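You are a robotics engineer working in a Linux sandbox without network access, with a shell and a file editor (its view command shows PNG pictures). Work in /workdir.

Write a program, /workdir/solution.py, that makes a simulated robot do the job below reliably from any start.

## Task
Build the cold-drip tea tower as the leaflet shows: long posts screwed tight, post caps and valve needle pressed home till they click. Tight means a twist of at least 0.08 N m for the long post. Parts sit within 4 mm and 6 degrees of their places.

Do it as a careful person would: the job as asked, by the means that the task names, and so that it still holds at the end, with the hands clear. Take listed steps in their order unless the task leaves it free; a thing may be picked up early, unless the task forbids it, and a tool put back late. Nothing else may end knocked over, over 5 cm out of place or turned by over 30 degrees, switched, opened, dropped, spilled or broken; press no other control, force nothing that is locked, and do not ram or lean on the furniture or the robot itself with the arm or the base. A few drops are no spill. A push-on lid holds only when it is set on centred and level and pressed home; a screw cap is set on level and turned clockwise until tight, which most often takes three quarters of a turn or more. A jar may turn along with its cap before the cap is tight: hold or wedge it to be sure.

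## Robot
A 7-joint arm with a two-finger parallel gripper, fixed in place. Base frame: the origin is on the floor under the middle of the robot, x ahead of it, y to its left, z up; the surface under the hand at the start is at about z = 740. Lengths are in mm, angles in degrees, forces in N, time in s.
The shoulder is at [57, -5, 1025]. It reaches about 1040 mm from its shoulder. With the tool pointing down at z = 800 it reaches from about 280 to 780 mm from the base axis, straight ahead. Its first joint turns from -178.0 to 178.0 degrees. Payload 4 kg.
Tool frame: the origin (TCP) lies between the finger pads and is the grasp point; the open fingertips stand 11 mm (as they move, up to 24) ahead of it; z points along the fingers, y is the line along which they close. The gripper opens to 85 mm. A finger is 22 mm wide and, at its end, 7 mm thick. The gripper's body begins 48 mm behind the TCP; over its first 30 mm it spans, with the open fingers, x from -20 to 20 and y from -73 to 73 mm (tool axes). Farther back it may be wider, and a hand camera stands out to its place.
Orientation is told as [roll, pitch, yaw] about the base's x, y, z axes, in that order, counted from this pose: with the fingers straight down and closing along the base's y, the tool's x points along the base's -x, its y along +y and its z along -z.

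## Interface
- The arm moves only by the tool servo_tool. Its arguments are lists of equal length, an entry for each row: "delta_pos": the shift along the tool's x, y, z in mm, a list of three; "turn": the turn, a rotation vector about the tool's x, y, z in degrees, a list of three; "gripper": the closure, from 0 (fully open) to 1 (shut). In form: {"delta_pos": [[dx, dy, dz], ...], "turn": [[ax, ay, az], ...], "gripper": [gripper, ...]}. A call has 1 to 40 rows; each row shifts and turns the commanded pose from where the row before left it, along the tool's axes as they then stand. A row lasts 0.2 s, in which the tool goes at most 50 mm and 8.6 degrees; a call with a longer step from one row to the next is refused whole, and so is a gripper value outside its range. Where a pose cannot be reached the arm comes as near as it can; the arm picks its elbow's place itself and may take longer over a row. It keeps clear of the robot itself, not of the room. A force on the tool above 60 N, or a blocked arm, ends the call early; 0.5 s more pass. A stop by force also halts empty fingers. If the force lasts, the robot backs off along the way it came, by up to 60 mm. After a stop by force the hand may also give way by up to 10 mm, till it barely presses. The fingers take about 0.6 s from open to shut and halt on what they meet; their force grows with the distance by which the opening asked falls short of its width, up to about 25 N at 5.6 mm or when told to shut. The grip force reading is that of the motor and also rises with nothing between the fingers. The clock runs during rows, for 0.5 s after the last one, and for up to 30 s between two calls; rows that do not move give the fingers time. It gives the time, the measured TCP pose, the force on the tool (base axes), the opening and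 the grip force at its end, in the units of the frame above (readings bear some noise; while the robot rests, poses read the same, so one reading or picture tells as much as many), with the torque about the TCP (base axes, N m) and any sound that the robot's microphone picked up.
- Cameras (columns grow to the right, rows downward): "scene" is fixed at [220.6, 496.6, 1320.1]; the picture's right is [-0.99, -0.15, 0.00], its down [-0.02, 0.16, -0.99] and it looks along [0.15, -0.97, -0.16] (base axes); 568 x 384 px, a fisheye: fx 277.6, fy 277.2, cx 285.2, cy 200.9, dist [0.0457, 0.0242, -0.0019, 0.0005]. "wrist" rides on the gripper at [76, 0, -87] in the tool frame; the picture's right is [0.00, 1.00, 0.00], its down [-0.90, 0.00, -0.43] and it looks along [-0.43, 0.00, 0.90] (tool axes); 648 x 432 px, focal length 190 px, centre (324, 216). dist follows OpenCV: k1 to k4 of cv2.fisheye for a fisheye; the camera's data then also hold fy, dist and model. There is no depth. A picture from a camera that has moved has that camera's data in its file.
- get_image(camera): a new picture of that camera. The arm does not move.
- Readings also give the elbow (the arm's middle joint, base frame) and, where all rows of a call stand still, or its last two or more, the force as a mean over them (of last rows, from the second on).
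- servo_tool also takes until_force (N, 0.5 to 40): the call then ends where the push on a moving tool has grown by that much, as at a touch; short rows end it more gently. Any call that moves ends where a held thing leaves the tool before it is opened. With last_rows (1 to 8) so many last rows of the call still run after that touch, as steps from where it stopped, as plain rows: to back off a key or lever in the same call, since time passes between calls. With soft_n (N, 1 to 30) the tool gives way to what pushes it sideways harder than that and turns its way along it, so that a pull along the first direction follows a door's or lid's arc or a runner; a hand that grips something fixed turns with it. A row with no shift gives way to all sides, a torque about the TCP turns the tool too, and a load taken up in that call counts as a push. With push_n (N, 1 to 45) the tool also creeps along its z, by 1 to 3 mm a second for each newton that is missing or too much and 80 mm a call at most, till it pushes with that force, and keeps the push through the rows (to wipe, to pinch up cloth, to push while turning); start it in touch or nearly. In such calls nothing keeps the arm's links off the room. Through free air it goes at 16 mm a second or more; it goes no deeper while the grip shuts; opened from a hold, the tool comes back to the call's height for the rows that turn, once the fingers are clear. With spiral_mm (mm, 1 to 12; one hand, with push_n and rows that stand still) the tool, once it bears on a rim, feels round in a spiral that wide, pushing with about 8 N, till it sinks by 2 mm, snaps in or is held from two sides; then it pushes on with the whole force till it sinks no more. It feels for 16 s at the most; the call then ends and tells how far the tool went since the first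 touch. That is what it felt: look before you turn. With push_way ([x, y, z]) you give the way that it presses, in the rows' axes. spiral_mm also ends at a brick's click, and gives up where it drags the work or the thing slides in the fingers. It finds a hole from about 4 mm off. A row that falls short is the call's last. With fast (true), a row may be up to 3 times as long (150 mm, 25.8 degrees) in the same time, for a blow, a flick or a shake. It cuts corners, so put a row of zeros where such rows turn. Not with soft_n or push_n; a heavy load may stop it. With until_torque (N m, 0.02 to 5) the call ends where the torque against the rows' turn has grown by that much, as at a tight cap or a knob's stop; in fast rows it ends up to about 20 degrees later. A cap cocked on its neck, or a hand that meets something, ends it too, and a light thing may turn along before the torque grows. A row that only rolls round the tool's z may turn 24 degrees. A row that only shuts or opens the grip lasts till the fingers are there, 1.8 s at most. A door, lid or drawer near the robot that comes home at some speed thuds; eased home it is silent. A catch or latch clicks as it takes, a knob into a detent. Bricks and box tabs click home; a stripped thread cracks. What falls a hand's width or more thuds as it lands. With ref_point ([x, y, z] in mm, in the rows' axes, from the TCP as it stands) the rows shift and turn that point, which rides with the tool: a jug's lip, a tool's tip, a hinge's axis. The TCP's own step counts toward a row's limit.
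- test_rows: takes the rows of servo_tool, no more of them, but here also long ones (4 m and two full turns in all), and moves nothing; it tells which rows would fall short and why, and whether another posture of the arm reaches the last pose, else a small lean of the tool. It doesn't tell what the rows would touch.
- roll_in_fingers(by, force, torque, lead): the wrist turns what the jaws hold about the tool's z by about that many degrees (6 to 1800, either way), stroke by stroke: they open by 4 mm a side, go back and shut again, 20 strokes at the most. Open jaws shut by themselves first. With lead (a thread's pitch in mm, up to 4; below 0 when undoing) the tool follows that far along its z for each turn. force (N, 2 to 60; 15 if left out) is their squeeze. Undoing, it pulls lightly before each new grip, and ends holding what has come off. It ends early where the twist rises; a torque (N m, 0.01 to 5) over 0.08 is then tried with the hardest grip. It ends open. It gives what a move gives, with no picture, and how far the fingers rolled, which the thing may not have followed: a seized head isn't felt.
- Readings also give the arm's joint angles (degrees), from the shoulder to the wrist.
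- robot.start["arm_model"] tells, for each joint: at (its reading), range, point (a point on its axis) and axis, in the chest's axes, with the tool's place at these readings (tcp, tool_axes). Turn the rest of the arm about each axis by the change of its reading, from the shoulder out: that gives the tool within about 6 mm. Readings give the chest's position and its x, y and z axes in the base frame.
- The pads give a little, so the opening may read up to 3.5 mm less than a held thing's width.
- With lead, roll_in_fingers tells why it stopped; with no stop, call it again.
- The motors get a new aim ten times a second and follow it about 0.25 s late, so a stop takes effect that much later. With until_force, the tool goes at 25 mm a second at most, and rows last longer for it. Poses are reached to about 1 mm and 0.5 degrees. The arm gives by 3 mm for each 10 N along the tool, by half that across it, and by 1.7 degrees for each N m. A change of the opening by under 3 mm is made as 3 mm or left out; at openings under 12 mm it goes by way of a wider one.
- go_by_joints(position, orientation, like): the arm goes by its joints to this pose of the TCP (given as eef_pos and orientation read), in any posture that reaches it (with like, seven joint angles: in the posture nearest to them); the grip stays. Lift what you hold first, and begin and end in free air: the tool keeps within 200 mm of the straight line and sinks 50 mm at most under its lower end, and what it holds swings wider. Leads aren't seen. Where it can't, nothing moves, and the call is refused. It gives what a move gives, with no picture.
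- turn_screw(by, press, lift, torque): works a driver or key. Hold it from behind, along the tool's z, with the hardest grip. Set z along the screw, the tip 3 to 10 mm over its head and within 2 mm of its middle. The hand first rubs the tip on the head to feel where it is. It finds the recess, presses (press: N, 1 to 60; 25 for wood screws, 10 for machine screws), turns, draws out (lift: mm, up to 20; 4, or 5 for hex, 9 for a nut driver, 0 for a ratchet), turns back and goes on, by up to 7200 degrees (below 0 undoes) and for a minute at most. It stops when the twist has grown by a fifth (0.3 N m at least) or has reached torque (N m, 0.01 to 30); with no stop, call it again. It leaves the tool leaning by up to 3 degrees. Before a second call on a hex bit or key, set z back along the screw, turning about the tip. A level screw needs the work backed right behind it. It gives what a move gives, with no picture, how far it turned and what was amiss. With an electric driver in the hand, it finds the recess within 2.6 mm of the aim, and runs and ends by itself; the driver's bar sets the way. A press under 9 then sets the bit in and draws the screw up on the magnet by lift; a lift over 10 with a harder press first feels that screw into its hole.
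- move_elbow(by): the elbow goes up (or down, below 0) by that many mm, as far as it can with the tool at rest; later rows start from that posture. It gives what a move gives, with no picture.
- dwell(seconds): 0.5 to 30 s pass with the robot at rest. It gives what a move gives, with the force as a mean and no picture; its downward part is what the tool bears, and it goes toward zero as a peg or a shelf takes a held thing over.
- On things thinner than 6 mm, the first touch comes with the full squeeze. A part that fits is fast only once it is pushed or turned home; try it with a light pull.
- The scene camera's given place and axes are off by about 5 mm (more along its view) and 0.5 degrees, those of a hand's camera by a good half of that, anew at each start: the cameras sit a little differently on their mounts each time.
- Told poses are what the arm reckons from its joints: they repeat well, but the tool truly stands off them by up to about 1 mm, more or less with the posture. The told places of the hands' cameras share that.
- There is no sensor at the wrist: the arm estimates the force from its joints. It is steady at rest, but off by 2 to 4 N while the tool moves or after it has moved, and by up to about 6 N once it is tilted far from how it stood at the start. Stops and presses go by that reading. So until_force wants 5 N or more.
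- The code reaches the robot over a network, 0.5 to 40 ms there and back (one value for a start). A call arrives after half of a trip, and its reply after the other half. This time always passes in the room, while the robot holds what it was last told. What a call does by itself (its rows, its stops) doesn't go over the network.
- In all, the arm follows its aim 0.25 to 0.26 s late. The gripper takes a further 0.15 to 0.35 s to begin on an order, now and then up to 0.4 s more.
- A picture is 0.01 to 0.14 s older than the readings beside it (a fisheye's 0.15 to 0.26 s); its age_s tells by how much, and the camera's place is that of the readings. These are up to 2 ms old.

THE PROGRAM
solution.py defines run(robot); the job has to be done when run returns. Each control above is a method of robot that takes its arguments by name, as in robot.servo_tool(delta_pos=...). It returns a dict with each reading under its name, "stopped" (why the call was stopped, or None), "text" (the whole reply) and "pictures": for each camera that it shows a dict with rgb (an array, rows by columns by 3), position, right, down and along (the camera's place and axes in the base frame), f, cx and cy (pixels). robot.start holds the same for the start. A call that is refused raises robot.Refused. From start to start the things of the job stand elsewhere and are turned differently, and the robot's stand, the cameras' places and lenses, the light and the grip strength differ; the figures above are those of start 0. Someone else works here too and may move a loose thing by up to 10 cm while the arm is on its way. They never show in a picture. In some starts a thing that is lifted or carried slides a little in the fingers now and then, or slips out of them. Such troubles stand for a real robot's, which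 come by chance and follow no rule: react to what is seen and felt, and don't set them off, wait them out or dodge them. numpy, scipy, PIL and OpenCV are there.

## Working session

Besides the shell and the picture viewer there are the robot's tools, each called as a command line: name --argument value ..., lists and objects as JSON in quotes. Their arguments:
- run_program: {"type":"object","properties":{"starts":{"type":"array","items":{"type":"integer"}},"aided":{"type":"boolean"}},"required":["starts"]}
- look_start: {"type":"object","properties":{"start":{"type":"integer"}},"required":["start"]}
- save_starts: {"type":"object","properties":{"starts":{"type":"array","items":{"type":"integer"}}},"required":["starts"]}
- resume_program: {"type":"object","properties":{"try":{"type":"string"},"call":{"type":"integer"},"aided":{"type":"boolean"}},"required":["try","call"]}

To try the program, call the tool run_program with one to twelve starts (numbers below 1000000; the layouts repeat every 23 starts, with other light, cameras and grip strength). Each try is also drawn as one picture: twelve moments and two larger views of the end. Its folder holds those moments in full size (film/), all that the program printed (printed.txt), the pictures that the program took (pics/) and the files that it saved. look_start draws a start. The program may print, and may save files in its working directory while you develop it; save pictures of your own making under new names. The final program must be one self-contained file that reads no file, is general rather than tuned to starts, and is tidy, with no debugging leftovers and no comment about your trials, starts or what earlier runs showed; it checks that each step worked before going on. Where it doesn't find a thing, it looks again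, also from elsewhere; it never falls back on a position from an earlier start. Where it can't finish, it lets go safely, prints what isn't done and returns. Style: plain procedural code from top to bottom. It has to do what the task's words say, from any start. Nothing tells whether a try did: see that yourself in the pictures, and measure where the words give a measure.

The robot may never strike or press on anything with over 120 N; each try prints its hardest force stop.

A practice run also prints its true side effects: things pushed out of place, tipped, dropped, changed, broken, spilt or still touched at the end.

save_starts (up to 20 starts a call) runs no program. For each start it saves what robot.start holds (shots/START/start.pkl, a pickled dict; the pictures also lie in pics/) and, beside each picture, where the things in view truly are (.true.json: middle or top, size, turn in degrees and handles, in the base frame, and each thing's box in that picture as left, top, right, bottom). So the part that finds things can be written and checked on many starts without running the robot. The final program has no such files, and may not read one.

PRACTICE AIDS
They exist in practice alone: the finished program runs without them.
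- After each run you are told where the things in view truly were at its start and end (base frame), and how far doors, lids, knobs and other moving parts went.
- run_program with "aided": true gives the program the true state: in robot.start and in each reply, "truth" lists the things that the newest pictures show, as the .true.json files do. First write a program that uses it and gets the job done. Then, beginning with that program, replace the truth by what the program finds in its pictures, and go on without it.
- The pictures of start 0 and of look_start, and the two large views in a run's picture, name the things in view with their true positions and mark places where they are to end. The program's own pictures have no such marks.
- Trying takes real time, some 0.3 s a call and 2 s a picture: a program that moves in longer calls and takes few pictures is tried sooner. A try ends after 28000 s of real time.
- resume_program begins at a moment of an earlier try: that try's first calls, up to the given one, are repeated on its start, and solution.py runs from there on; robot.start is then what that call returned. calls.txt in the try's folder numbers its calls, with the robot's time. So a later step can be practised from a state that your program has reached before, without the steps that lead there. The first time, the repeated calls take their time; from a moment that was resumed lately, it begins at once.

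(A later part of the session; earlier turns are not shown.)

```bash
cd /workdir && cat src/f_plan.py src/g_work.py src/h_run.py
```

```text
# ---------------------------------------------------------------- choosing a grip

# How high over its foot the fingertips take a part, and how wide it is there.
GRIPS = {'long post': (99.5, 16), 'short post': (36, 16), 'needle': (95, 8), 'cap': (3, 19), 'carafe': (59, 48),
         'leaf glass': (56.5, 59.4), 'water glass': (62, 59.4), 'funnel': (3, 54), 'spreader': (8.3, 57),
         'lid': (7.5, 60), 'filter': (59.5, 8), 'ice grid': (52, 15), 'ring': (2.5, 54)}
RING_WALL = 53.2


def hold_of(name, tilt):
    """The part's pose in the tool's frame when the fingers take it at a tilt to its axis."""
    lowest, width = GRIPS[name]
    across = -np.clip(0.25 * tilt, -7, 7) * (abs(tilt) < 70)
    height = lowest + (11 - abs(across)) * abs(np.sin(np.radians(tilt)))
    ahead = finger_reach(width) - 5 * (abs(tilt) >= 70)
    return pose_of([across, 0, ahead], (DOWN @ turn_by([0, tilt, 0])).T) @ pose_of([0, 0, -height])


def holds_of(name):
    """The ways to hold a part with their costs, the plainest first. A ring is taken by its wall between two holes."""
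    if name == 'ring':
        holds = [(0.5 * abs(tilt) + 0.1 * abs(aside), hold_of(name, tilt) @ standing(0, 0, 0, side) @ standing(0, RING_WALL, 0, aside))
                 for tilt in (0, 12, -12) for aside in (0, 30, -30) for side in (0, 180)]
    else:
        holds = [(0.45 * abs(tilt), hold_of(name, tilt)) for tilt in (0, 10, -10, 20, -20, 32, -32, 45, -45, 56, -56, 85, -85, 105, -105, 125, -125)]
    return sorted(holds, key=lambda pair: pair[0])


def best_stance(name, pose, hold, opening, rise, things, ample=20.0):
    """The turn about the part's axis at which the hand has most room and reach, all the way up by the rise.

    Gives a merit, which is about 20 with ample room and minus infinity where no turn will do, and the turn.
    """
    spins = np.arange(0, 360, 120 if name == 'ring' else 5)
    tools = np.array([pose @ standing(0, 0, 0, spin) @ np.linalg.inv(hold) for spin in spins])
    turns = np.array([abs(arm_terms(tool)[3]) for tool in tools])
    merit = np.where((turns <= 150) & (tools[:, 2, 2] < -0.4) & (abs(tools[:, 2, 1]) < 0.3), 20.0, -np.inf)
    points, closed = hand_points(opening), hand_points(GRIPS[name][1])
    itself = SimpleNamespace(name=name, pose=pose)
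    bearers = [thing for thing in things if distance_to(thing, carried(pose, shape_points(name))).min() < 1.5]
    others = [thing for thing in things if not any(thing is bearer for bearer in bearers)]
    for lift in np.linspace(0, rise, 5):
        left = np.flatnonzero(merit > -np.inf)
        if not len(left):
            return -np.inf, 0
        lifted = pose_of([0, 0, lift]) @ tools[left]
        spare, free = arm_for(lifted)[2], room(lifted, points, others, ample)
        fits = (spare > 0) & (free > 2.5) & (room(lifted, points, bearers + [itself], 1.0) > 0.5)
        if lift == 0:
            fits &= room(lifted, closed, bearers, 1.0) > 0.5
        merit[left] = np.where(fits, np.minimum(merit[left], np.minimum(20 * free / ample, 11 + 0.4 * spare)), -np.inf)
    merit -= 0.025 * turns + 60 * abs(tools[:, 2, 1])
    return merit.max(), spins[merit.argmax()]


def top_of(name, pose):
    return carried(pose, shape_points(name))[:, 2].max()


def rise_over(name, pose, hold):
    """How far the hand must go up from its grip for the fingertips to stand well over the part and its neighbours."""
    tips = carried(pose, np.linalg.inv(hold)[:3, 3])[2] - 26
    return max(top_of(name, pose) + 15, OVER_LOOSE_PARTS) - tips


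def plan_take(name, pose, hold, things):
    best = SimpleNamespace(merit=-np.inf)
    for play, cost in ((18, 0), (9, 4)):
        if best.merit < 12:
            opening, rise = min(85, GRIPS[name][1] + play), rise_over(name, pose, hold)
            merit, spin = best_stance(name, pose, hold, opening, rise, things)
            if merit - cost > best.merit:
                best = SimpleNamespace(merit=merit - cost, hold=hold, spin=spin, opening=opening, rise=rise)
    return best


def plan_leave(name, pose, hold, over, things):
    return best_stance(name, pose, hold, GRIPS[name][1] + 8, max(over, rise_over(name, pose, hold)), things, 8.0)


def plan_carry(name, pose, seat, over, things):
    """The best grip that suits both the part's place and its seat, or None."""
    best = SimpleNamespace(merit=-np.inf)
    for cost, hold in holds_of(name):
        if best.merit > 16 - cost:
            break
        way = plan_take(name, pose, hold, things)
        if way.merit - cost > best.merit:
            way.room = min(way.merit, plan_leave(name, seat, hold, over, things)[0])
            way.merit = way.room - cost
            best = max(best, way, key=lambda option: option.merit)
    return best if best.merit > -np.inf else None


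# ---------------------------------------------------------------- taking a part

def grip_on(part, way):
    return part.pose @ standing(0, 0, 0, way.spin) @ np.linalg.inv(way.hold)


def take_hold(part, way):
    """Comes down over the part, looking twice, and shuts the fingers on it."""
    set_opening(way.opening)
    travel(shifted(grip_on(part, way), [0, 0, way.rise]))
    view = look()
    before = part.pose  # dev
    pose, alike = settle([view], part.name, part.pose, 6, covers_of(part))
    gone = gone_from(view, part.pose[:3, 3])
    if alike < 0.3 and not any(thing is part for thing in gone):
        gone.append(part)
    if gone:
        note('gone', [thing.name for thing in gone], alike)
        find_again(gone, gone[0].pose[:3, 3])
        raise Trouble('something was moved')
    part.pose = pose
    note('  hover', (pose - before)[:3, 3], alike)
    move(shifted(grip_on(part, way), [0, 0, way.rise - 8]))
    if not follow(line_to(grip_on(part, way), 5.0), settle=1, until_force=9):
        move_by([0, 0, 40])
        raise Trouble('the fingers met something')
    spread = [1.5, 1.5, 0, 0, 0, 1.5 if part.name == 'ring' or lean_of(pose) > 45 else 0]
    part.pose, share = fit([look()], part.name, pose, spread, pose_of(state.tool[:3, 3]) if lean_of(pose) > 45 else None, covers_of(part))
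    note('  close', (part.pose - pose)[:3, 3], share, 'off', step_between(state.tool, grip_on(part, way), state.tool))
    if share < 0.25:
        move_by([0, 0, way.rise], 10.0)
        find_again([part], pose[:3, 3])
        raise Trouble(f'the {part.name} was moved')
    if abs(state.tool - grip_on(part, way))[:3, 3].max() > 0.7:
        move_by((grip_on(part, way) - state.tool)[:3, 3])
    set_opening(0)
    note('  width', state.opening)
    if abs(state.opening - GRIPS[part.name][1] + 1) > 3:
        set_opening(way.opening)
        move_by([0, 0, way.rise])
        raise Trouble('the fingers missed the ' + part.name)
    found = np.linalg.inv(state.tool) @ part.pose @ standing(0, 0, 0, way.spin)
    pads = pose_of([0, 0, finger_reach(state.opening)])
    step = step_between(way.hold, found, pads) * [1, 0, 1, 0, 1, 0]  # the pads centre the part and set it straight
    state.held, state.in_hand = part, nudged(way.hold, step, pads)
    note('  in hand', step)


def measure_in_hand(view):
    """Finds how the held part sits between the pads; it may have slid down or swung there."""
    name, expected = state.held.name, held_pose()
    pads = state.tool @ pose_of([0, 0, finger_reach(state.opening) - 4])
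    ring = name == 'ring'
    pose, share = fit([view], name, expected, [0.4, 0.3, 0.4, 0.3 if ring else 0.15, 0.3, 0.7 if ring else 0], pads, windows=(2, 1.5, 1, 1))
    steps = grid_steps({0: span(3, 1.5), 2: np.arange(-6, 21, 1.5), 4: span(18, 1.5)})
    steps[:, :3] = steps[:, :1] * [1, 0, 0] - steps[:, 2:3] * state.tool[2, :3] * [1, 0, 1]
    moves = moves_in(pads, steps)
    scores = outline_scores([view], name, expected, moves) - 0.006 * np.linalg.norm(steps * [3, 0, 0.5, 0, 1, 0], axis=1)
    slid, slid_share = fit([view], name, expected, [2, 0.4, 8, 0.7 if ring else 0.2, 5, 4 if ring else 0], pads,
                           windows=(2, 1.5, 1.5, 1, 1), first=moves[scores.argmax()] @ expected)
    note('  held', step_between(expected, pose, pads), share, 'free', step_between(expected, slid, pads), slid_share)
    if slid_share > share + 0.12:
        pose, share = slid, slid_share
    state.in_hand = np.linalg.inv(state.tool) @ pose
    return share


# ---------------------------------------------------------------- setting a part in its seat

def tower():
    return [thing for thing in state.things if thing.built]


def measure_tower(view, point):
    """Corrects the built parts' poses together by those that stand nearest to the point. Tells whether they showed."""
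    parts = sorted(tower(), key=lambda part: distance_to(part, point[None])[0])
    parts = [(part.name, part.pose) for k, part in enumerate(parts) if k < 6 or part.name in ('base', 'ring')]
    frame = pose_of([*tower()[0].pose[:2, 3], point[2]])
    step, share = fit_together([view], parts, np.array([1.5, 1.5, 0.7, 0.15, 0.15, 0.5]), frame, covers_near(point))
    note('  tower', step, share)
    if share > 0.4:
        for part in tower():
            part.pose = nudged(part.pose, step, frame)
    return share > 0.4


def find_tower():
    """Looks for the base anew; what is built on it has gone along with it."""
    base = tower()[0]
    for views in (lambda: look_round(base.pose[:3, 3]), sweep):
        found = find_parts(views(), {'base': 1}, area_round(base.pose[:3, 3], 260), least=0.3)
        if found:
            turn = wrapped(yaw_of(found[0].pose) - yaw_of(base.pose), 120)
            move = standing(*found[0].pose[:3, 3], yaw_of(base.pose) + turn) @ np.linalg.inv(base.pose)
            note('tower found', P6(found[0].pose), P6(base.pose))
            for part in tower():
                part.pose = move @ part.pose
            return
    raise Trouble('the base is not in sight')


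def planned_seat(step):
    x, y = (0, 0) if step.place is None else POST_PLACES[step.place]
    base = tower()[0].pose
    return standing(*carried(base, [x, y, step.height]), yaw_of(base))


def bearer_of(step):
    return min((part for part in tower() if part.name == step.bearer), key=lambda part: np.linalg.norm((part.pose - planned_seat(step))[:3, 3]))


def seat_of(step):
    """Where the step's part is to end, by the part that bears it."""
    seat, bearer = planned_seat(step), bearer_of(step)
    if bearer.name != 'base':
        seat[:3, 3] = carried(bearer.pose, [0, 0, step.height - bearer.height])
    return seat


def measure_seat(view, step):
    """Measures the tower, and a bearing glass on its own, as it has play. Tells whether the tower showed."""
    if not measure_tower(view, seat_of(step)[:3, 3] + step.depth * UP):
        return False
    bearer = bearer_of(step)
    if bearer.name in GLASSES:
        pose, share = fit([view], bearer.name, bearer.pose, [0.4, 0.4, 0, 0, 0, 0], covers=covers_of(bearer), windows=(1.5, 1, 1))
        note('  bearer', (pose - bearer.pose)[:2, 3], share)
        if share > 0.35:
            bearer.pose = pose
    return True


def held_pose():
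    return state.tool @ state.in_hand


def tool_for(seat, above=0.0):
    return shifted(seat, [0, 0, above]) @ np.linalg.inv(state.in_hand)


def turn_at(seat, over):
    """The held part's turn about its axis that leaves the hand most room at the seat."""
    merit, spin = plan_leave(state.held.name, seat, state.in_hand, over, obstacles_but())
    if merit == -np.inf:
        raise Trouble(f'the hand has no room to set the {state.held.name} down')
    return standing(0, 0, 0, spin)


def lower(seat, depth):
    """Lowers the held part under a force guard, slowly where it passes the rim at the depth over its seat.

    The aim is corrected on the way, by ever less, since each reading has its scatter. Tells how far short it stopped.
    """
    for above, step, gain in ((depth + 11, 4, 1), (depth + 7, 4, 0.5), (depth + 3, 4, 0.33), (depth - 4, 1, 0), (5, 2.5, 0), (-5, 1, 0)):
        shift = (seat[:3, 3] + above * UP - held_pose()[:3, 3]) * [gain, gain, 1]
        if shift[2] < -1 and feel_by(shift, 6, step):
            break
        if gain == 0.33: note('    at', above, step_between(tool_for(seat, above), state.tool, pose_of(held_pose()[:3, 3])))  # dev
    short = held_pose()[2, 3] - seat[2, 3]
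    note('    short', short, (held_pose() - seat)[:2, 3], state.reply['wrist_force'], state.reply['torque'])
    return short


def line_up(step, turn):
    """Looks and moves till the held part hangs upright over its seat. Gives its turn about its axis."""
    for _ in range(5):
        view, before = look(), state.in_hand
        if measure_in_hand(view) < 0.2:
            raise Trouble(f'the {step.name} does not sit well in the fingers')
        found = measure_seat(view, step)
        if not found:
            find_tower()
        if not found or abs(step_between(before, state.in_hand, before)).max() > 2:
            turn = turn_at(seat_of(step), step.over)
        goal = tool_for(seat_of(step) @ turn, step.over)
        off = abs(step_between(state.tool, goal, state.tool))
        if off[3:].max() > 20 or off[:3].max() > 25:
            travel(goal)
        elif off[3:].max() > 0.55 or off[:3].max() > 4:
            move(goal)
        if found and off[3:].max() < 1.5 and off[:3].max() < 4:
            return turn
    raise Trouble(f'the {step.name} cannot be lined up')


def set_in(step):
    """Brings the held part over its seat and lowers it in; where it meets the rim, it looks again and aims anew."""
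    turn = turn_at(seat_of(step), step.over)
    travel(tool_for(seat_of(step) @ turn, step.over))
    for aside in ((0, 0), (0, 0), (1.2, 0), (-1.2, 0), (0, 1), (0, -1), (2.4, 0), (-2.4, 0)):
        turn = line_up(step, turn)
        aim = shifted(seat_of(step) @ turn, turn_by([0, 0, yaw_of(state.tool)]) @ [*aside, 0])
        if lower(aim, step.depth) < step.left + 2:
            return
        move_by([0, 0, 4], 2.0)
        move_by([0, 0, seat_of(step)[2, 3] + step.over - held_pose()[2, 3]], 10.0)
    raise Trouble(f'the {step.name} does not go into its seat')


def release():
    part, pose = state.held, held_pose()
    state.held, part.pose = None, pose
    set_opening(GRIPS[part.name][1] + 8)
    return part


def draw_back(part):
    rise = rise_over(part.name, part.pose, np.linalg.inv(state.tool) @ part.pose)
    move_by([0, 0, 10], 5.0)
    move_by([0, 0, rise - 10])


def set_down(spot):
    """Puts the held part on the table or into the hole that it came from."""
    depth = RACK_TOP - spot[2, 3] if state.held.name in RACKED + GLASSES else 2
    turn = turn_at(spot, depth + 16)
    travel(tool_for(spot @ turn, depth + 16))
    measure_in_hand(look())
    move(tool_for(spot @ turn, depth + 16))
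    lower(spot @ turn, depth)
    part = release()
    draw_back(part)
    part.pose = shifted(spot @ turn, (part.pose - spot)[:3, 3] * [1, 1, 0])


def screw_tight():
    for _ in range(4):
        reply = take(state.robot.roll_in_fingers(by=1500, force=30, torque=0.15, lead=1.0))
        note('  roll', reply['eef_pos'], reply['stopped'], reply['text'].split('\n')[-4:])
        state.closure = 1 - state.opening / 85
        if reply['stopped'] and 'torque asked' in reply['stopped']:
            return
    raise Trouble('the post does not get tight')


def press(way, force):
    """Pushes down by the way or up to the force, then takes the load off again."""
    feel_by([0, 0, -way], force, 0.7)
    note('  pressed', state.reply['eef_pos'], state.reply['wrist_force'], state.clicks)
    for _ in range(3):
        if state.reply['wrist_force'][2] > 7:
            move_by([0, 0, 0.2 * state.reply['wrist_force'][2]], 3.0)
    note('  eased', state.reply['eef_pos'], state.reply['wrist_force'], state.clicks)


def press_with_fingertips(part):
    top = carried(part.pose, [0, 0, height_of(part.name)])
    set_opening(0)
    goal = pose_of(top + (finger_reach(0) + 12) * UP, facing(top, arm_terms(state.tool)[3]))
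    travel(goal)
    if feel_by([0, 0, -22]):
        press(20, 42)
    move_by([0, 0, 25], 8.0)


def check_seated(part, step):
    """Looks whether the part sits in its seat; if so, it counts as built."""
    view = look()
    measure_seat(view, step)
    seat, covers = seat_of(step), covers_of(part)
    left = standing(*part.pose[:2, 3], seat[2, 3], yaw_of(part.pose))
    frame = pose_of(middle_of(part.name, left))
    spin = float(part.name == 'ring')
    found, share = fit([view], part.name, left, [2, 2, 2, 2, 2, spin], frame, covers)
    part.pose, tight = fit([view], part.name, left, [0.4, 0.4, 0, 0, 0, spin], frame, covers, (1.5, 1, 1))
    note('  seated', step_between(left, found, frame), share, 'tight', (part.pose - left)[:2, 3], tight, 'off seat', (part.pose - seat)[:2, 3])
    part.built, part.height = True, step.height
    state.things = [thing for thing in state.things if thing is not part] + [part]


# ---------------------------------------------------------------- the job

def step_of(name, bearer, height, depth, over=0, left=0, place=None):
    """A step of the leaflet. The part's foot ends at the height over the table and passes its seat's rim
    at the depth over that; over is how high it comes in, and left what remains to be screwed or pressed."""
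    return SimpleNamespace(name=name, bearer=bearer, height=height, depth=depth, over=over or depth + 16, left=left, place=place)


STEPS = ([step_of('long post', 'base', 24, 11, left=3, place=k) for k in range(3)]
         + [step_of('carafe', 'base', 24, 5), step_of('funnel', 'carafe', 95, 7), step_of('ring', 'base', 158, 28),
            step_of('leaf glass', 'ring', 118.3, 45, over=75), step_of('filter', 'leaf glass', 134.5, 56),
            step_of('spreader', 'leaf glass', 183.3, 7, over=38)]
         + [step_of('short post', 'long post', 173, 13, place=k) for k in range(3)]
         + [step_of('ring', 'base', 239, 25)]
         + [step_of('cap', 'short post', 254, 10, left=5, place=k) for k in range(3)]
         + [step_of('water glass', 'ring', 215.6, 29, over=66), step_of('needle', 'water glass', 218.6, 11, over=103, left=5),
            step_of('ice grid', 'water glass', 259.6, 77), step_of('lid', 'water glass', 303.6, 22, over=45)])


def lift_off(part, way):
    note('  way', AX(part.pose), 'merit', way.merit, 'open', way.opening, 'tilt', lean_of(DOWN4 @ way.hold), 'terms', arm_terms(grip_on(part, way)))
    take_hold(part, way)
    move_by([0, 0, 12], 6.0)
    move_by([0, 0, way.rise - 12])


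def free_spots(part):
    """Poses like the part's own on open stretches of the table within easy reach, the roomiest first."""
    near, far, right, _ = state.area
    points = plane(np.arange(near + 60, far, 25.0), np.arange(right + 100, 450, 25.0), TABLE + 10).reshape(-1, 3)
    gap = np.min([distance_to(thing, points + [0, 0, z]) for thing in obstacles_but(part, state.fixtures[0]) for z in (0, 130)], 0)
    radius = np.linalg.norm((points - SHOULDER)[:, :2], axis=1)
    on_side = lean_of(part.pose) > 45
    usable = ((gap > (height_of(part.name) / 2 if on_side else radius_of(part.name)) + 18) & (radius > 300) & (radius < 680)
              & (np.linalg.norm((points - tower()[0].pose[:3, 3])[:, :2], axis=1) > 190))
    points = points[usable][np.argsort(-np.minimum(gap, 130)[usable] + 0.1 * abs(radius[usable] - 480))]
    if on_side:
        return [lying(part.name, x, y, bearing([x, y]) + turn) for x, y, _ in points[:20] for turn in (180, 120, 240)]
    return [standing(x, y, TABLE, yaw_of(part.pose)) for x, y, _ in points[:30]]


def put_aside(part, step, later):
    """Moves a part to a spot from which it can go to its seat when the later things stand. Tells whether it did."""
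    for spot in free_spots(part) if part.name not in RACKED else []:
        onward = plan_carry(part.name, spot, planned_seat(step), step.over, later)
        way = onward and onward.room > 8 and plan_carry(part.name, part.pose, spot, 20, obstacles_but(part))
        if way:
            note('ASIDE', part.name, AX(part.pose), AX(spot))
            lift_off(part, way)
            set_down(spot)
            return True
    return False


def clear_the_way():
    """Moves aside the loose parts that could not be taken to their seats when their turn comes."""
    ahead = STEPS[state.done:]
    for k, step in enumerate(ahead):
        if step.place in (None, 2) and step.name not in RACKED:
            for part in [thing for thing in state.things if thing.name == step.name and not thing.built]:
                later = [thing for thing in obstacles_but(part) if thing.name not in KIT or thing.built or thing.name in [s.name for s in ahead[k:]]]
                later += [SimpleNamespace(name=s.name, pose=planned_seat(s)) for s in ahead[:k]]
                way = plan_carry(part.name, part.pose, planned_seat(step), step.over, later)
                if not way or way.room < 5:
                    put_aside(part, step, later)


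def fetch(step):
    """Picks up the handiest part for the step."""
    options = []
    for part in state.things:
        if part.name == step.name and not part.built:
            way = plan_carry(part.name, part.pose, seat_of(step), step.over, obstacles_but(part))
            if way:
                options.append((part, way))
                if way.merit > 12:
                    break
    if not options:
        raise Trouble(f'the {step.name} is out of reach')
    lift_off(*max(options, key=lambda option: option[1].merit))


def do_step(step):
    if not state.held:
        clear_the_way()
        fetch(step)
    clicks = state.clicks
    set_in(step)
    if step.name in ('cap', 'needle'):
        press(16, 32)
    if step.name == 'long post':
        part = state.held
        if lean_of(state.tool) < 179 - 1:
            release()
            draw_back(part)
            part.pose = shifted(seat_of(step), [0, 0, step.left])
            take_hold(part, plan_take(part.name, part.pose, hold_of(part.name, 0), obstacles_but(part)))
        state.held, part.pose = None, seat_of(step)
        screw_tight()
    else:
        part = release()
    draw_back(part)
    if step.name in ('cap', 'needle') and state.clicks == clicks:
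        press_with_fingertips(part)
    check_seated(part, step)


def run(robot):
    begin(robot)
    state.done = 0
    if not restore():  # dev
        survey()
    for step in STEPS[state.done:]:
        checkpoint()  # dev
        note('STEP', state.done, step.name)
        for attempt in range(3):
            try:
                do_step(step)
                break
            except Trouble as trouble:
                print('trouble:', trouble)
        else:
            return
        state.done += 1
```

```bash
cd /workdir && cat dev/build.py dev/z_dev.py dev/sub.py dev/exp.py dev/hand.py dev/off.py
```

```text
# build.py [dev|final] [run step]
import sys,glob,pickle,zlib,base64,re
src=''.join(open(f).read() for f in sorted(glob.glob('/workdir/src/*.py')))
if sys.argv[1]=='dev':
    dev=open('/workdir/dev/z_dev.py').read()
    if len(sys.argv)>2:
        b=open(glob.glob(f'/workdir/runs/{sys.argv[2]}*/ck_{int(sys.argv[3]):02d}.pkl')[0],'rb').read()
        dev=dev.replace('RESUME = None','RESUME = %r'%base64.b64encode(zlib.compress(b)).decode());print('resume at call',pickle.loads(b)[0])
    src+=dev
else:
    src=src.replace("    if not restore():  # dev\n        ","    ")
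    src=''.join(l for l in src.splitlines(True) if not l.rstrip().endswith('# dev') and not l.lstrip().startswith('note('))
compile(src,'solution.py','exec')
open('/workdir/solution.py','w').write(src)


import pickle, base64, zlib, time
np.set_printoptions(precision=2, suppress=True, linewidth=200)
DOWN4 = pose_of(rotation=DOWN)
CALLS = [0]
RESUME = None
def P6(p): return np.r_[p[:3,3],turn_of(p[:3,:3])]
def AX(p): return np.r_[p[:3,3],np.degrees(p[:2,2])]
def note(*a):
    with open('log.txt', 'a') as f: _print('[%d]' % CALLS[0], *[round(float(x), 2) if isinstance(x, (float, np.floating)) else x for x in a], file=f)
_print = print
def print(*a):
    note('PRINT', *a); _print(*a)
def heard(reply):
    if reply is getattr(state, 'last_heard', None): return
    state.last_heard = reply
    for l in reply.get('text', '').split('\n'):
        if 'sound' in l or 'heard' in l or 'click' in l or 'thud' in l: note('    SOUND', l[:200])
    if reply.get('stopped') and 'as much as was asked' not in reply['stopped']: note('    STOP', reply['stopped'][:200])
class Counting:
    def __init__(s, r): s.r = r; s.start = r.start; s.Refused = r.Refused
    def __getattr__(s, n):
        f = getattr(s.r, n)
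        def g(**k):
            CALLS[0] += 1
            q = f(**k)
            if 'truth' in q: TRUTH.append((CALLS[0], q['truth']))
            return q
        return g
TRUTH = []
def checkpoint():
    d = {k: v for k, v in vars(state).items() if k not in ('robot', 'reply', 'options', 'last_heard', 'tool', 'opening')}
    pickle.dump((CALLS[0], d), open('ck_%02d.pkl' % state.done, 'wb'))
def restore():
    if RESUME is None: return False
    CALLS[0], d = pickle.loads(zlib.decompress(base64.b64decode(RESUME)))
    vars(state).update(d)
    return True
_run = run
def run(robot):
    t = time.process_time()
    try: _run(Counting(robot))
    finally:
        if TRUTH: pickle.dump(TRUTH, open('truth.pkl', 'wb'))
        print('END done', state.done, 'cpu %.0f' % (time.process_time() - t), 'time', state.reply['time_s'])
def sub(p,*pairs):
    p='/workdir/src/'+p if '/' not in p else p
    s=open(p).read()
    for a,b in pairs:
        assert a in s,(p,a)
        s=s.replace(a,b)
    open(p,'w').write(s)
def cut(p,a,b,new):
    p='/workdir/src/'+p;s=open(p).read();i=s.index(a);j=s.index(b,i+1) if b else len(s)
    open(p,'w').write(s[:i]+new+s[j:])

def run(robot):
    begin(Counting(robot)); restore(); state.done=0
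    c=robot.get_image(camera='scene')['pictures']['scene'];cam=np.array(c['position']);al=np.array(c['along']);al[2]=0;al=unit(al)
    out=[]
    a=.35;ray=al*np.cos(a)-UP*np.sin(a);ax=al*np.sin(a)+UP*np.cos(a);print(cam,al)
    for name in ('ice grid','lid','spreader','funnel','filter','short post','long post','water glass','leaf glass','ring'):
      try:
        part=min((t for t in state.things if t.name==name),key=lambda t:np.linalg.norm(t.pose[:2,3]))
        way=plan_carry(name,part.pose,part.pose,30,obstacles_but(part))
        note('STEP',name)
        lift_off(part,way)
        q=cam+330*al;q[2]=1080;mid=pose_of(q,turn_by([0,0,np.degrees(np.arctan2(-al[1],-al[0]))])@DOWN)
        travel(mid); measure_in_hand(look())
        for z in (0,height_of(name)) if height_of(name)>30 else (0,8):
            p=cam+200*ray-z*ax
            R=np.stack([-ray,np.cross(-ax,-ray),-ax],1)
            T=pose_of([0,0,0],R);T[:3,:3]=turn_by(np.degrees(np.cross((T@state.in_hand)[:3,2],ax)))@R;T[:3,3]=p-(T@state.in_hand)[:3,3]
            note(arm_for(T[None])[2],arm_terms(T))
            for d in range(0,150,10):
                if arm_for(shifted(T,d*ray)[None])[2][0]>0: break
            follow(line_to(shifted(T,d*ray),25),settle=2)
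            r=robot.get_image(camera='scene');out.append((name,z,r['pictures']['scene'],held_pose()))
        pickle.dump(out,open('log.pkl','wb'))
        follow(line_to(mid,25),settle=2)
        set_down(part.pose)
      except Trouble as t:
        print(name,t)
        if state.held: return
exec(open('/workdir/dev/off.py').read())
L=pickle.load(open(sys.argv[1]+'/log.pkl','rb'))
def pj(c,P):
    R=np.stack([c['right'],c['down'],c['along']],1);l=(P-np.array(c['position']))@R
    r=np.linalg.norm(l[...,:2],axis=-1);th=np.arctan2(r,l[...,2]);k=c['dist']
    d=th*(1+k[0]*th**2+k[1]*th**4+k[2]*th**6+k[3]*th**8)
    return l[...,:2]/r[...,None]*d[...,None]*[c['f'],c.get('fy',c['f'])]+[c['cx']-.5,c['cy']-.5]
ims=[];s=4
for name,z,c,T in L:
    side=unit(np.cross(T[:3,2],c['position']-T[:3,3]));R=radius_of(name)+12
    u=np.arange(-R,R,1/s);w=np.arange(height_of(name)+15,-15,-1/s)
    P=T[:3,3]+u[None,:,None]*side+w[:,None,None]*T[:3,2]
    im=cv2.remap(c['rgb'],pj(c,P).astype(np.float32),None,cv2.INTER_CUBIC)[...,::-1]
    im=(255*np.clip(im/np.percentile(im,99),0,1)**.7).astype(np.uint8)
    for k in range(-10,int(w[0]),10): cv2.line(im,(0,int((w[0]-k)*s)),(12 if k else 30,int((w[0]-k)*s)),(0,0,255),1)
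    ims.append(im)
sheet(ims,'v/a.png',12)
# offline helpers
import sys,glob,json,os,pickle
sys.path.insert(0,'/workdir/dev')
import geo
for f in sorted(glob.glob('/workdir/src/[a-y]_*.py')): exec(compile(open(f).read(),f,'exec'),globals())
note=lambda *a:print(*a)
heard=lambda r:0
np.set_printoptions(precision=2,suppress=True,linewidth=170)
state.mount=np.zeros(7)
MOUNT=pose_of([76.35,0,-86.0],np.array([[0,1,0],[-.9026,0,-.4305],[-.4305,0,.9026]]).T)
def V(path,opening=85):
    c=geo.load(path);v=view_of(c,None,opening);v.tool=v.told@np.linalg.inv(MOUNT);v.path=path;return v
def pics(run): return sorted(glob.glob(f'/workdir/runs/{run}/pics/*wrist.png'))
def overlay(v,parts,sc=4,pad=12,covers=(),box=None):
    O=[outline(v,n,p,covers) for n,p in parts];Q=[project(v,o[0]) for o in O]
    A=np.concatenate(Q+[np.zeros((0,2))])
    if box is not None: lo,hi=np.array(box[:2]),np.array(box[2:])
    elif len(A): lo=np.maximum(A.min(0)-pad,0).astype(int);hi=np.minimum(A.max(0)+pad,[648,432]).astype(int)
    else: lo,hi=np.array([0,0]),np.array([648,432])
    im=v.image[lo[1]:hi[1],lo[0]:hi[0],::-1];im=np.clip(255*(im/np.percentile(im,99.5))**.8,0,255).astype(np.uint8)
    if sc>20: sc=sc/max(im.shape[:2])
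    im=cv2.resize(im,None,fx=sc,fy=sc,interpolation=cv2.INTER_CUBIC)
    for (P,N,_),q in zip(O,Q):
        if not len(P): continue
        d,w=nearest_edges(v,P,N,1)
        for p,dd,ww in zip(q,d,w): cv2.circle(im,tuple(np.round(((p-lo+.5)*sc-.5)*16).astype(int)),14,(0,255,0) if ww>.3 and abs(dd)<.7 else (0,0,255),-1,cv2.LINE_AA,4)
    return im
def sheet(ims,out,cols=4):
    rows=[]
    for k in range(0,len(ims),cols):
        r=ims[k:k+cols];h=max(i.shape[0] for i in r);rows.append(np.hstack([np.pad(i,((0,h-i.shape[0]+3),(0,3),(0,0))) for i in r]))
    w=max(r.shape[1] for r in rows);cv2.imwrite(out,np.vstack([np.pad(r,((0,0),(0,w-r.shape[1]),(0,0))) for r in rows]))
def P6(p): return np.r_[p[:3,3],turn_of(p[:3,:3])]
def AX(p): return np.r_[p[:3,3],np.degrees(p[:2,2])]
def dims(views,name,pose,covers=(),wins=(2,1.5,1,1),free=np.array([3,3,0,0,0,1])):
    """per-rim dz, dr; poses: one pose, or a list with one for each view"""
    shape=SHAPES[name];out={}
    poses=pose if isinstance(pose,list) else [fit(views,name,pose,free,covers=covers)[0]]*len(views)
    for v,pose in zip(views,poses):
        P,N,_=outline(v,name,pose,covers,spacing=1.0)
        if not len(P): continue
        L=carried(np.linalg.inv(pose),P);d,w=nearest_edges(v,P,N,wins[0]);J=pixel_rates(v,P,N,pose)
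        for i in range(len(P)):
            key=None
            for s in shape:
                o=L[i,:2]-s.at;r=np.linalg.norm(o)
                for z,rr in ((s.z0,s.r0),(s.z1,s.r1),(s.z0,s.bore),(s.z1,s.bore)):
                    if rr and abs(r-rr)<1e-3 and abs(L[i,2]-z)<1e-3: key=('rim',z,rr);oo=o/r
                if key is None and s.r0 and s.z0<L[i,2]<s.z1 and abs(r-np.interp(L[i,2],[s.z0,s.z1],[s.r0,s.r1]))<1e-3: key=('limb',s.z0,s.r0);oo=o/r
            out.setdefault(key,[]).append([J[i,2],J[i,:2]@oo,d[i],w[i]])
    print(name,P6(poses[0]))
    for k in sorted(out):
        a=np.array(out[k]);x=np.zeros(2)
        for it in range(8):
            W=a[:,3]/(1+((a[:,2]-a[:,:2]@x)/.35)**2);H=(a[:,:2].T*W)@a[:,:2]+np.eye(2)*.3
            x=np.linalg.solve(H,(a[:,:2].T*W)@a[:,2])
        print('  ',k,'n',len(a),'good %.2f'%W.mean(),'z %.2f r %.2f'%(k[1]+x[0],k[2]+x[1]),'sd',np.sqrt(np.diag(np.linalg.inv(H)))*.7)
    return poses[0]
NAMES={'tower base':'base','shelf ring':'ring','glass carafe':'carafe','carafe funnel':'funnel','short leaf glass':'leaf glass','tall water glass':'water glass','stemmed leaf filter':'filter','drip spreader':'spreader','ice grid':'ice grid','wooden lid':'lid','post cap':'cap','long post':'long post','short post':'short post','glass holder':'holder'}
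def truth_of(run):
    t=pickle.load(open(f'/workdir/runs/{run}/truth.pkl','rb'))+json.load(open(f'/workdir/shots/{int(run.split("start")[1])%23}/pics/000_wrist.true.json'))['things']+json.load(open(f'/workdir/shots/{int(run.split("start")[1])%23}/pics/000_scene.true.json'))['things']
    out=[]
    for x in t:
        n=NAMES.get(x['name'])
        if n and not any(o.name==n and np.linalg.norm(o.c-x['centre'])<5 for o in out):
            out.append(SimpleNamespace(name=n,c=np.array(x['centre']),tilt=x['tilt'],yaw=x['yaw'],pose=standing(*x['centre'][:2],x['foot_top_z'][0],x['yaw'])))
    return out
SURVEYS=[os.path.basename(r) for r in sorted(glob.glob('/workdir/runs/014_*')) if os.path.exists(r+'/truth.pkl')]
def CK(run,step):
    c,d=pickle.load(open(glob.glob(f'/workdir/runs/{run}*/ck_{step:02d}.pkl')[0],'rb'));vars(state).update(d);return c
def PV(run,call,opening=85):
    f=[p for p in sorted(glob.glob(f'/workdir/runs/{run}*/pics/*wrist.png')) if int(os.path.basename(p).split('_')[0])>=call]
    return V(min(f,key=lambda p:int(os.path.basename(p).split('_')[0])),opening)
def TR(run,call,name=None):
    T=pickle.load(open(glob.glob(f'/workdir/runs/{run}*/truth.pkl')[0],'rb'));t=min(T,key=lambda a:abs(a[0]-call))[1]
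    return [(x['name'],x['centre'],x['tilt'],x['yaw'],x['foot_top_z']) for x in t if name is None or name in x['name']]
def raw(v,box,sc=4):
    im=v.image[box[1]:box[3],box[0]:box[2],::-1];im=np.clip(255*(im/np.percentile(im,99.5))**.7,0,255).astype(np.uint8)
    return cv2.resize(im,None,fx=sc,fy=sc,interpolation=cv2.INTER_CUBIC)
def PV(run,call,opening=85):
    d=glob.glob(f'/workdir/runs/{run}*')[0]
    calls=[int(l.split()[0]) for l in open(d+'/calls.txt') if 'get_image' in l]
    f=sorted(glob.glob(d+'/pics/*wrist.png'),key=lambda p:int(os.path.basename(p).split('_')[0]))
    n=min(len(f)-1,len(calls));f=f[-n:];calls=calls[-n:]
    return V(f[int(np.argmin(abs(np.array(calls)-call)))],opening)
import re
def calls(run,step):
    f=glob.glob(f'/workdir/runs/{run}*')[0];t=open(f+'/log.txt' if os.path.exists(f+'/log.txt') else f+'/printed.txt').read()
    t=t.split(f'STEP {step} ')[1].split('STEP')[0];out={}
    for c,k in re.findall(r'\[(\d+)\] +(\w+)',t): out.setdefault(k,[]).append(int(c))
    w=re.findall(r'way \[([^\]]*)\].*open ([\d.]+) tilt ([\d.]+)',t)[-1]
    return out,np.array(w[0].split(),float),float(w[1]),float(w[2])
def PV(run,call,opening=85):
    d=glob.glob(f'/workdir/runs/{run}*')[0]
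    calls=[int(l.split()[0]) for l in open(d+'/calls.txt') if 'get_image' in l]
    f=sorted([p for p in glob.glob(d+'/pics/*.png') if not os.path.basename(p).startswith('000')],key=lambda p:int(os.path.basename(p).split('_')[0]))
    n=min(len(f),len(calls));f=f[-n:];calls=calls[-n:]
    return V(f[int(np.argmin(abs(np.array(calls)-call)))],opening)
```

View /workdir/v/leaf.png

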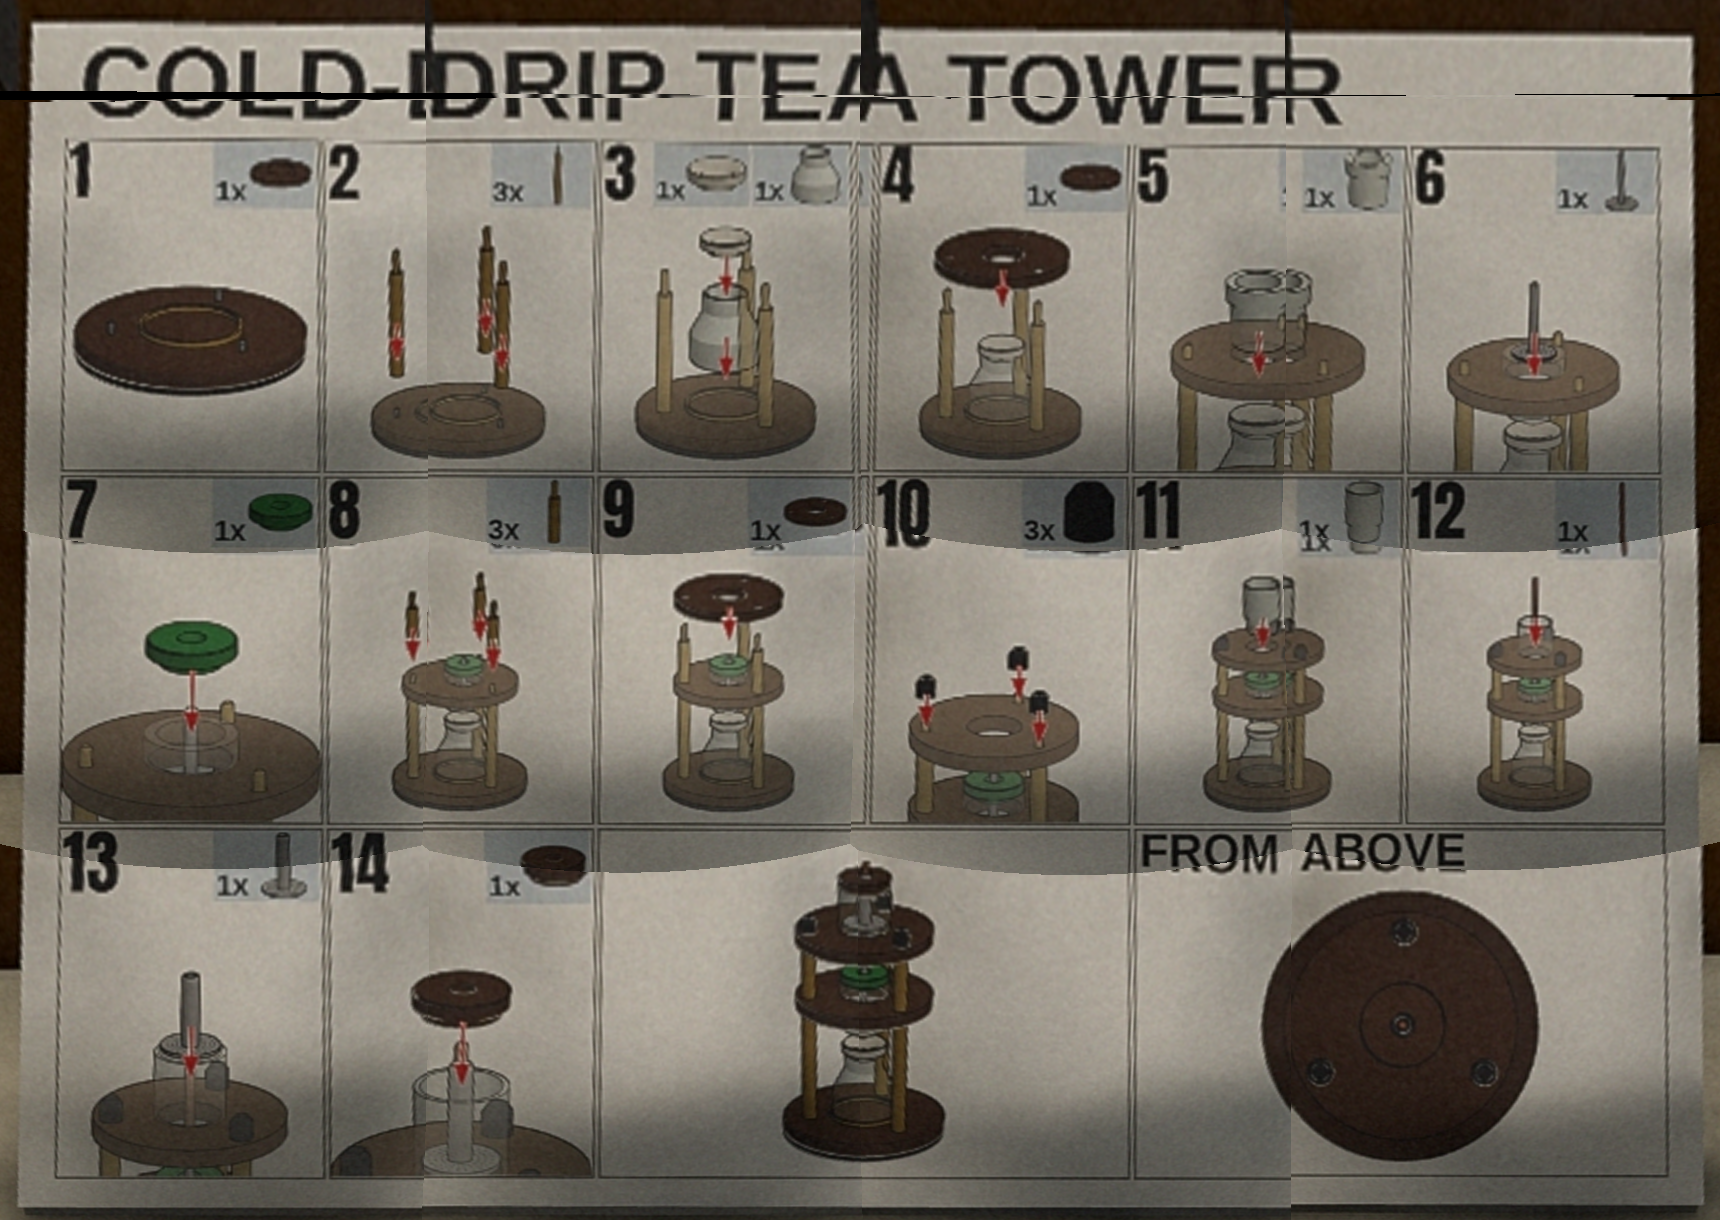

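resume_program --try "017_start23" --call 38 --aided true

```text
start 23: the program ran to its end; ended at 715 s after 390 calls; force stops 0; side effects: none; picture: runs/022_start23/film.png
truly, at the start (base frame, mm): tower base middle [523.0, -44.0, 757.0], turned -90.0 degrees; short post middle [465.0, 362.0, 791.0], turned 74.0 degrees; short post middle [513.0, 348.0, 791.0], turned 74.0 degrees; short post middle [561.0, 334.0, 791.0], turned 74.0 degrees; shelf ring middle [401.0, 168.0, 747.0], turned 111.0 degrees; shelf ring middle [627.0, 207.0, 747.0], turned 174.0 degrees; glass carafe middle [765.0, -150.0, 779.0], turned -96.0 degrees; carafe funnel middle [670.0, 52.0, 748.0], turned 20.0 degrees; short leaf glass middle [588.0, -519.0, 776.0], turned -136.0 degrees; tall water glass middle [801.0, -289.0, 787.0], turned 45.0 degrees; stemmed leaf filter middle [442.0, -524.0, 777.0], turned 58.0 degrees; drip spreader middle [464.0, -360.0, 748.0], turned 108.0 degrees; ice grid middle [532.0, -191.0, 773.0], turned 80.0 degrees; wooden lid middle [430.0, -258.0, 748.0], turned -175.0 degrees; long post middle [478.0, 408.0, 827.0], turned 74.0 degrees; post cap middle [672.0, -132.0, 750.0], turned 172.0 degrees
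truly, at the end (base frame, mm): tower base middle [523.0, -44.0, 757.0], turned -90.0 degrees; short post middle [468.0, 384.0, 805.0], turned 51.0 degrees; short post middle [513.0, 348.0, 791.0], turned 74.0 degrees; short post middle [561.0, 334.0, 791.0], turned 74.0 degrees; shelf ring middle [401.0, 167.0, 747.0], turned 111.0 degrees; shelf ring middle [627.0, 207.0, 747.0], turned 174.0 degrees; glass carafe middle [765.0, -150.0, 779.0], turned -96.0 degrees; carafe funnel middle [670.0, 51.0, 748.0], turned 20.0 degrees; short leaf glass middle [588.0, -520.0, 776.0], turned -136.0 degrees; tall water glass middle [801.0, -290.0, 787.0], turned 45.0 degrees; stemmed leaf filter middle [441.0, -524.0, 777.0], turned 45.0 degrees; drip spreader middle [465.0, -361.0, 748.0], turned 108.0 degrees; ice grid middle [532.0, -192.0, 773.0], turned 81.0 degrees; wooden lid middle [431.0, -259.0, 748.0], turned -174.0 degrees; long post middle [481.0, 411.0, 827.0], turned 74.0 degrees; post cap middle [672.0, -132.0, 750.0], turned 172.0 degrees
[ 220.2 -497.  1318.9] [0.09 1.   0.  ]
long post not found: short post
```

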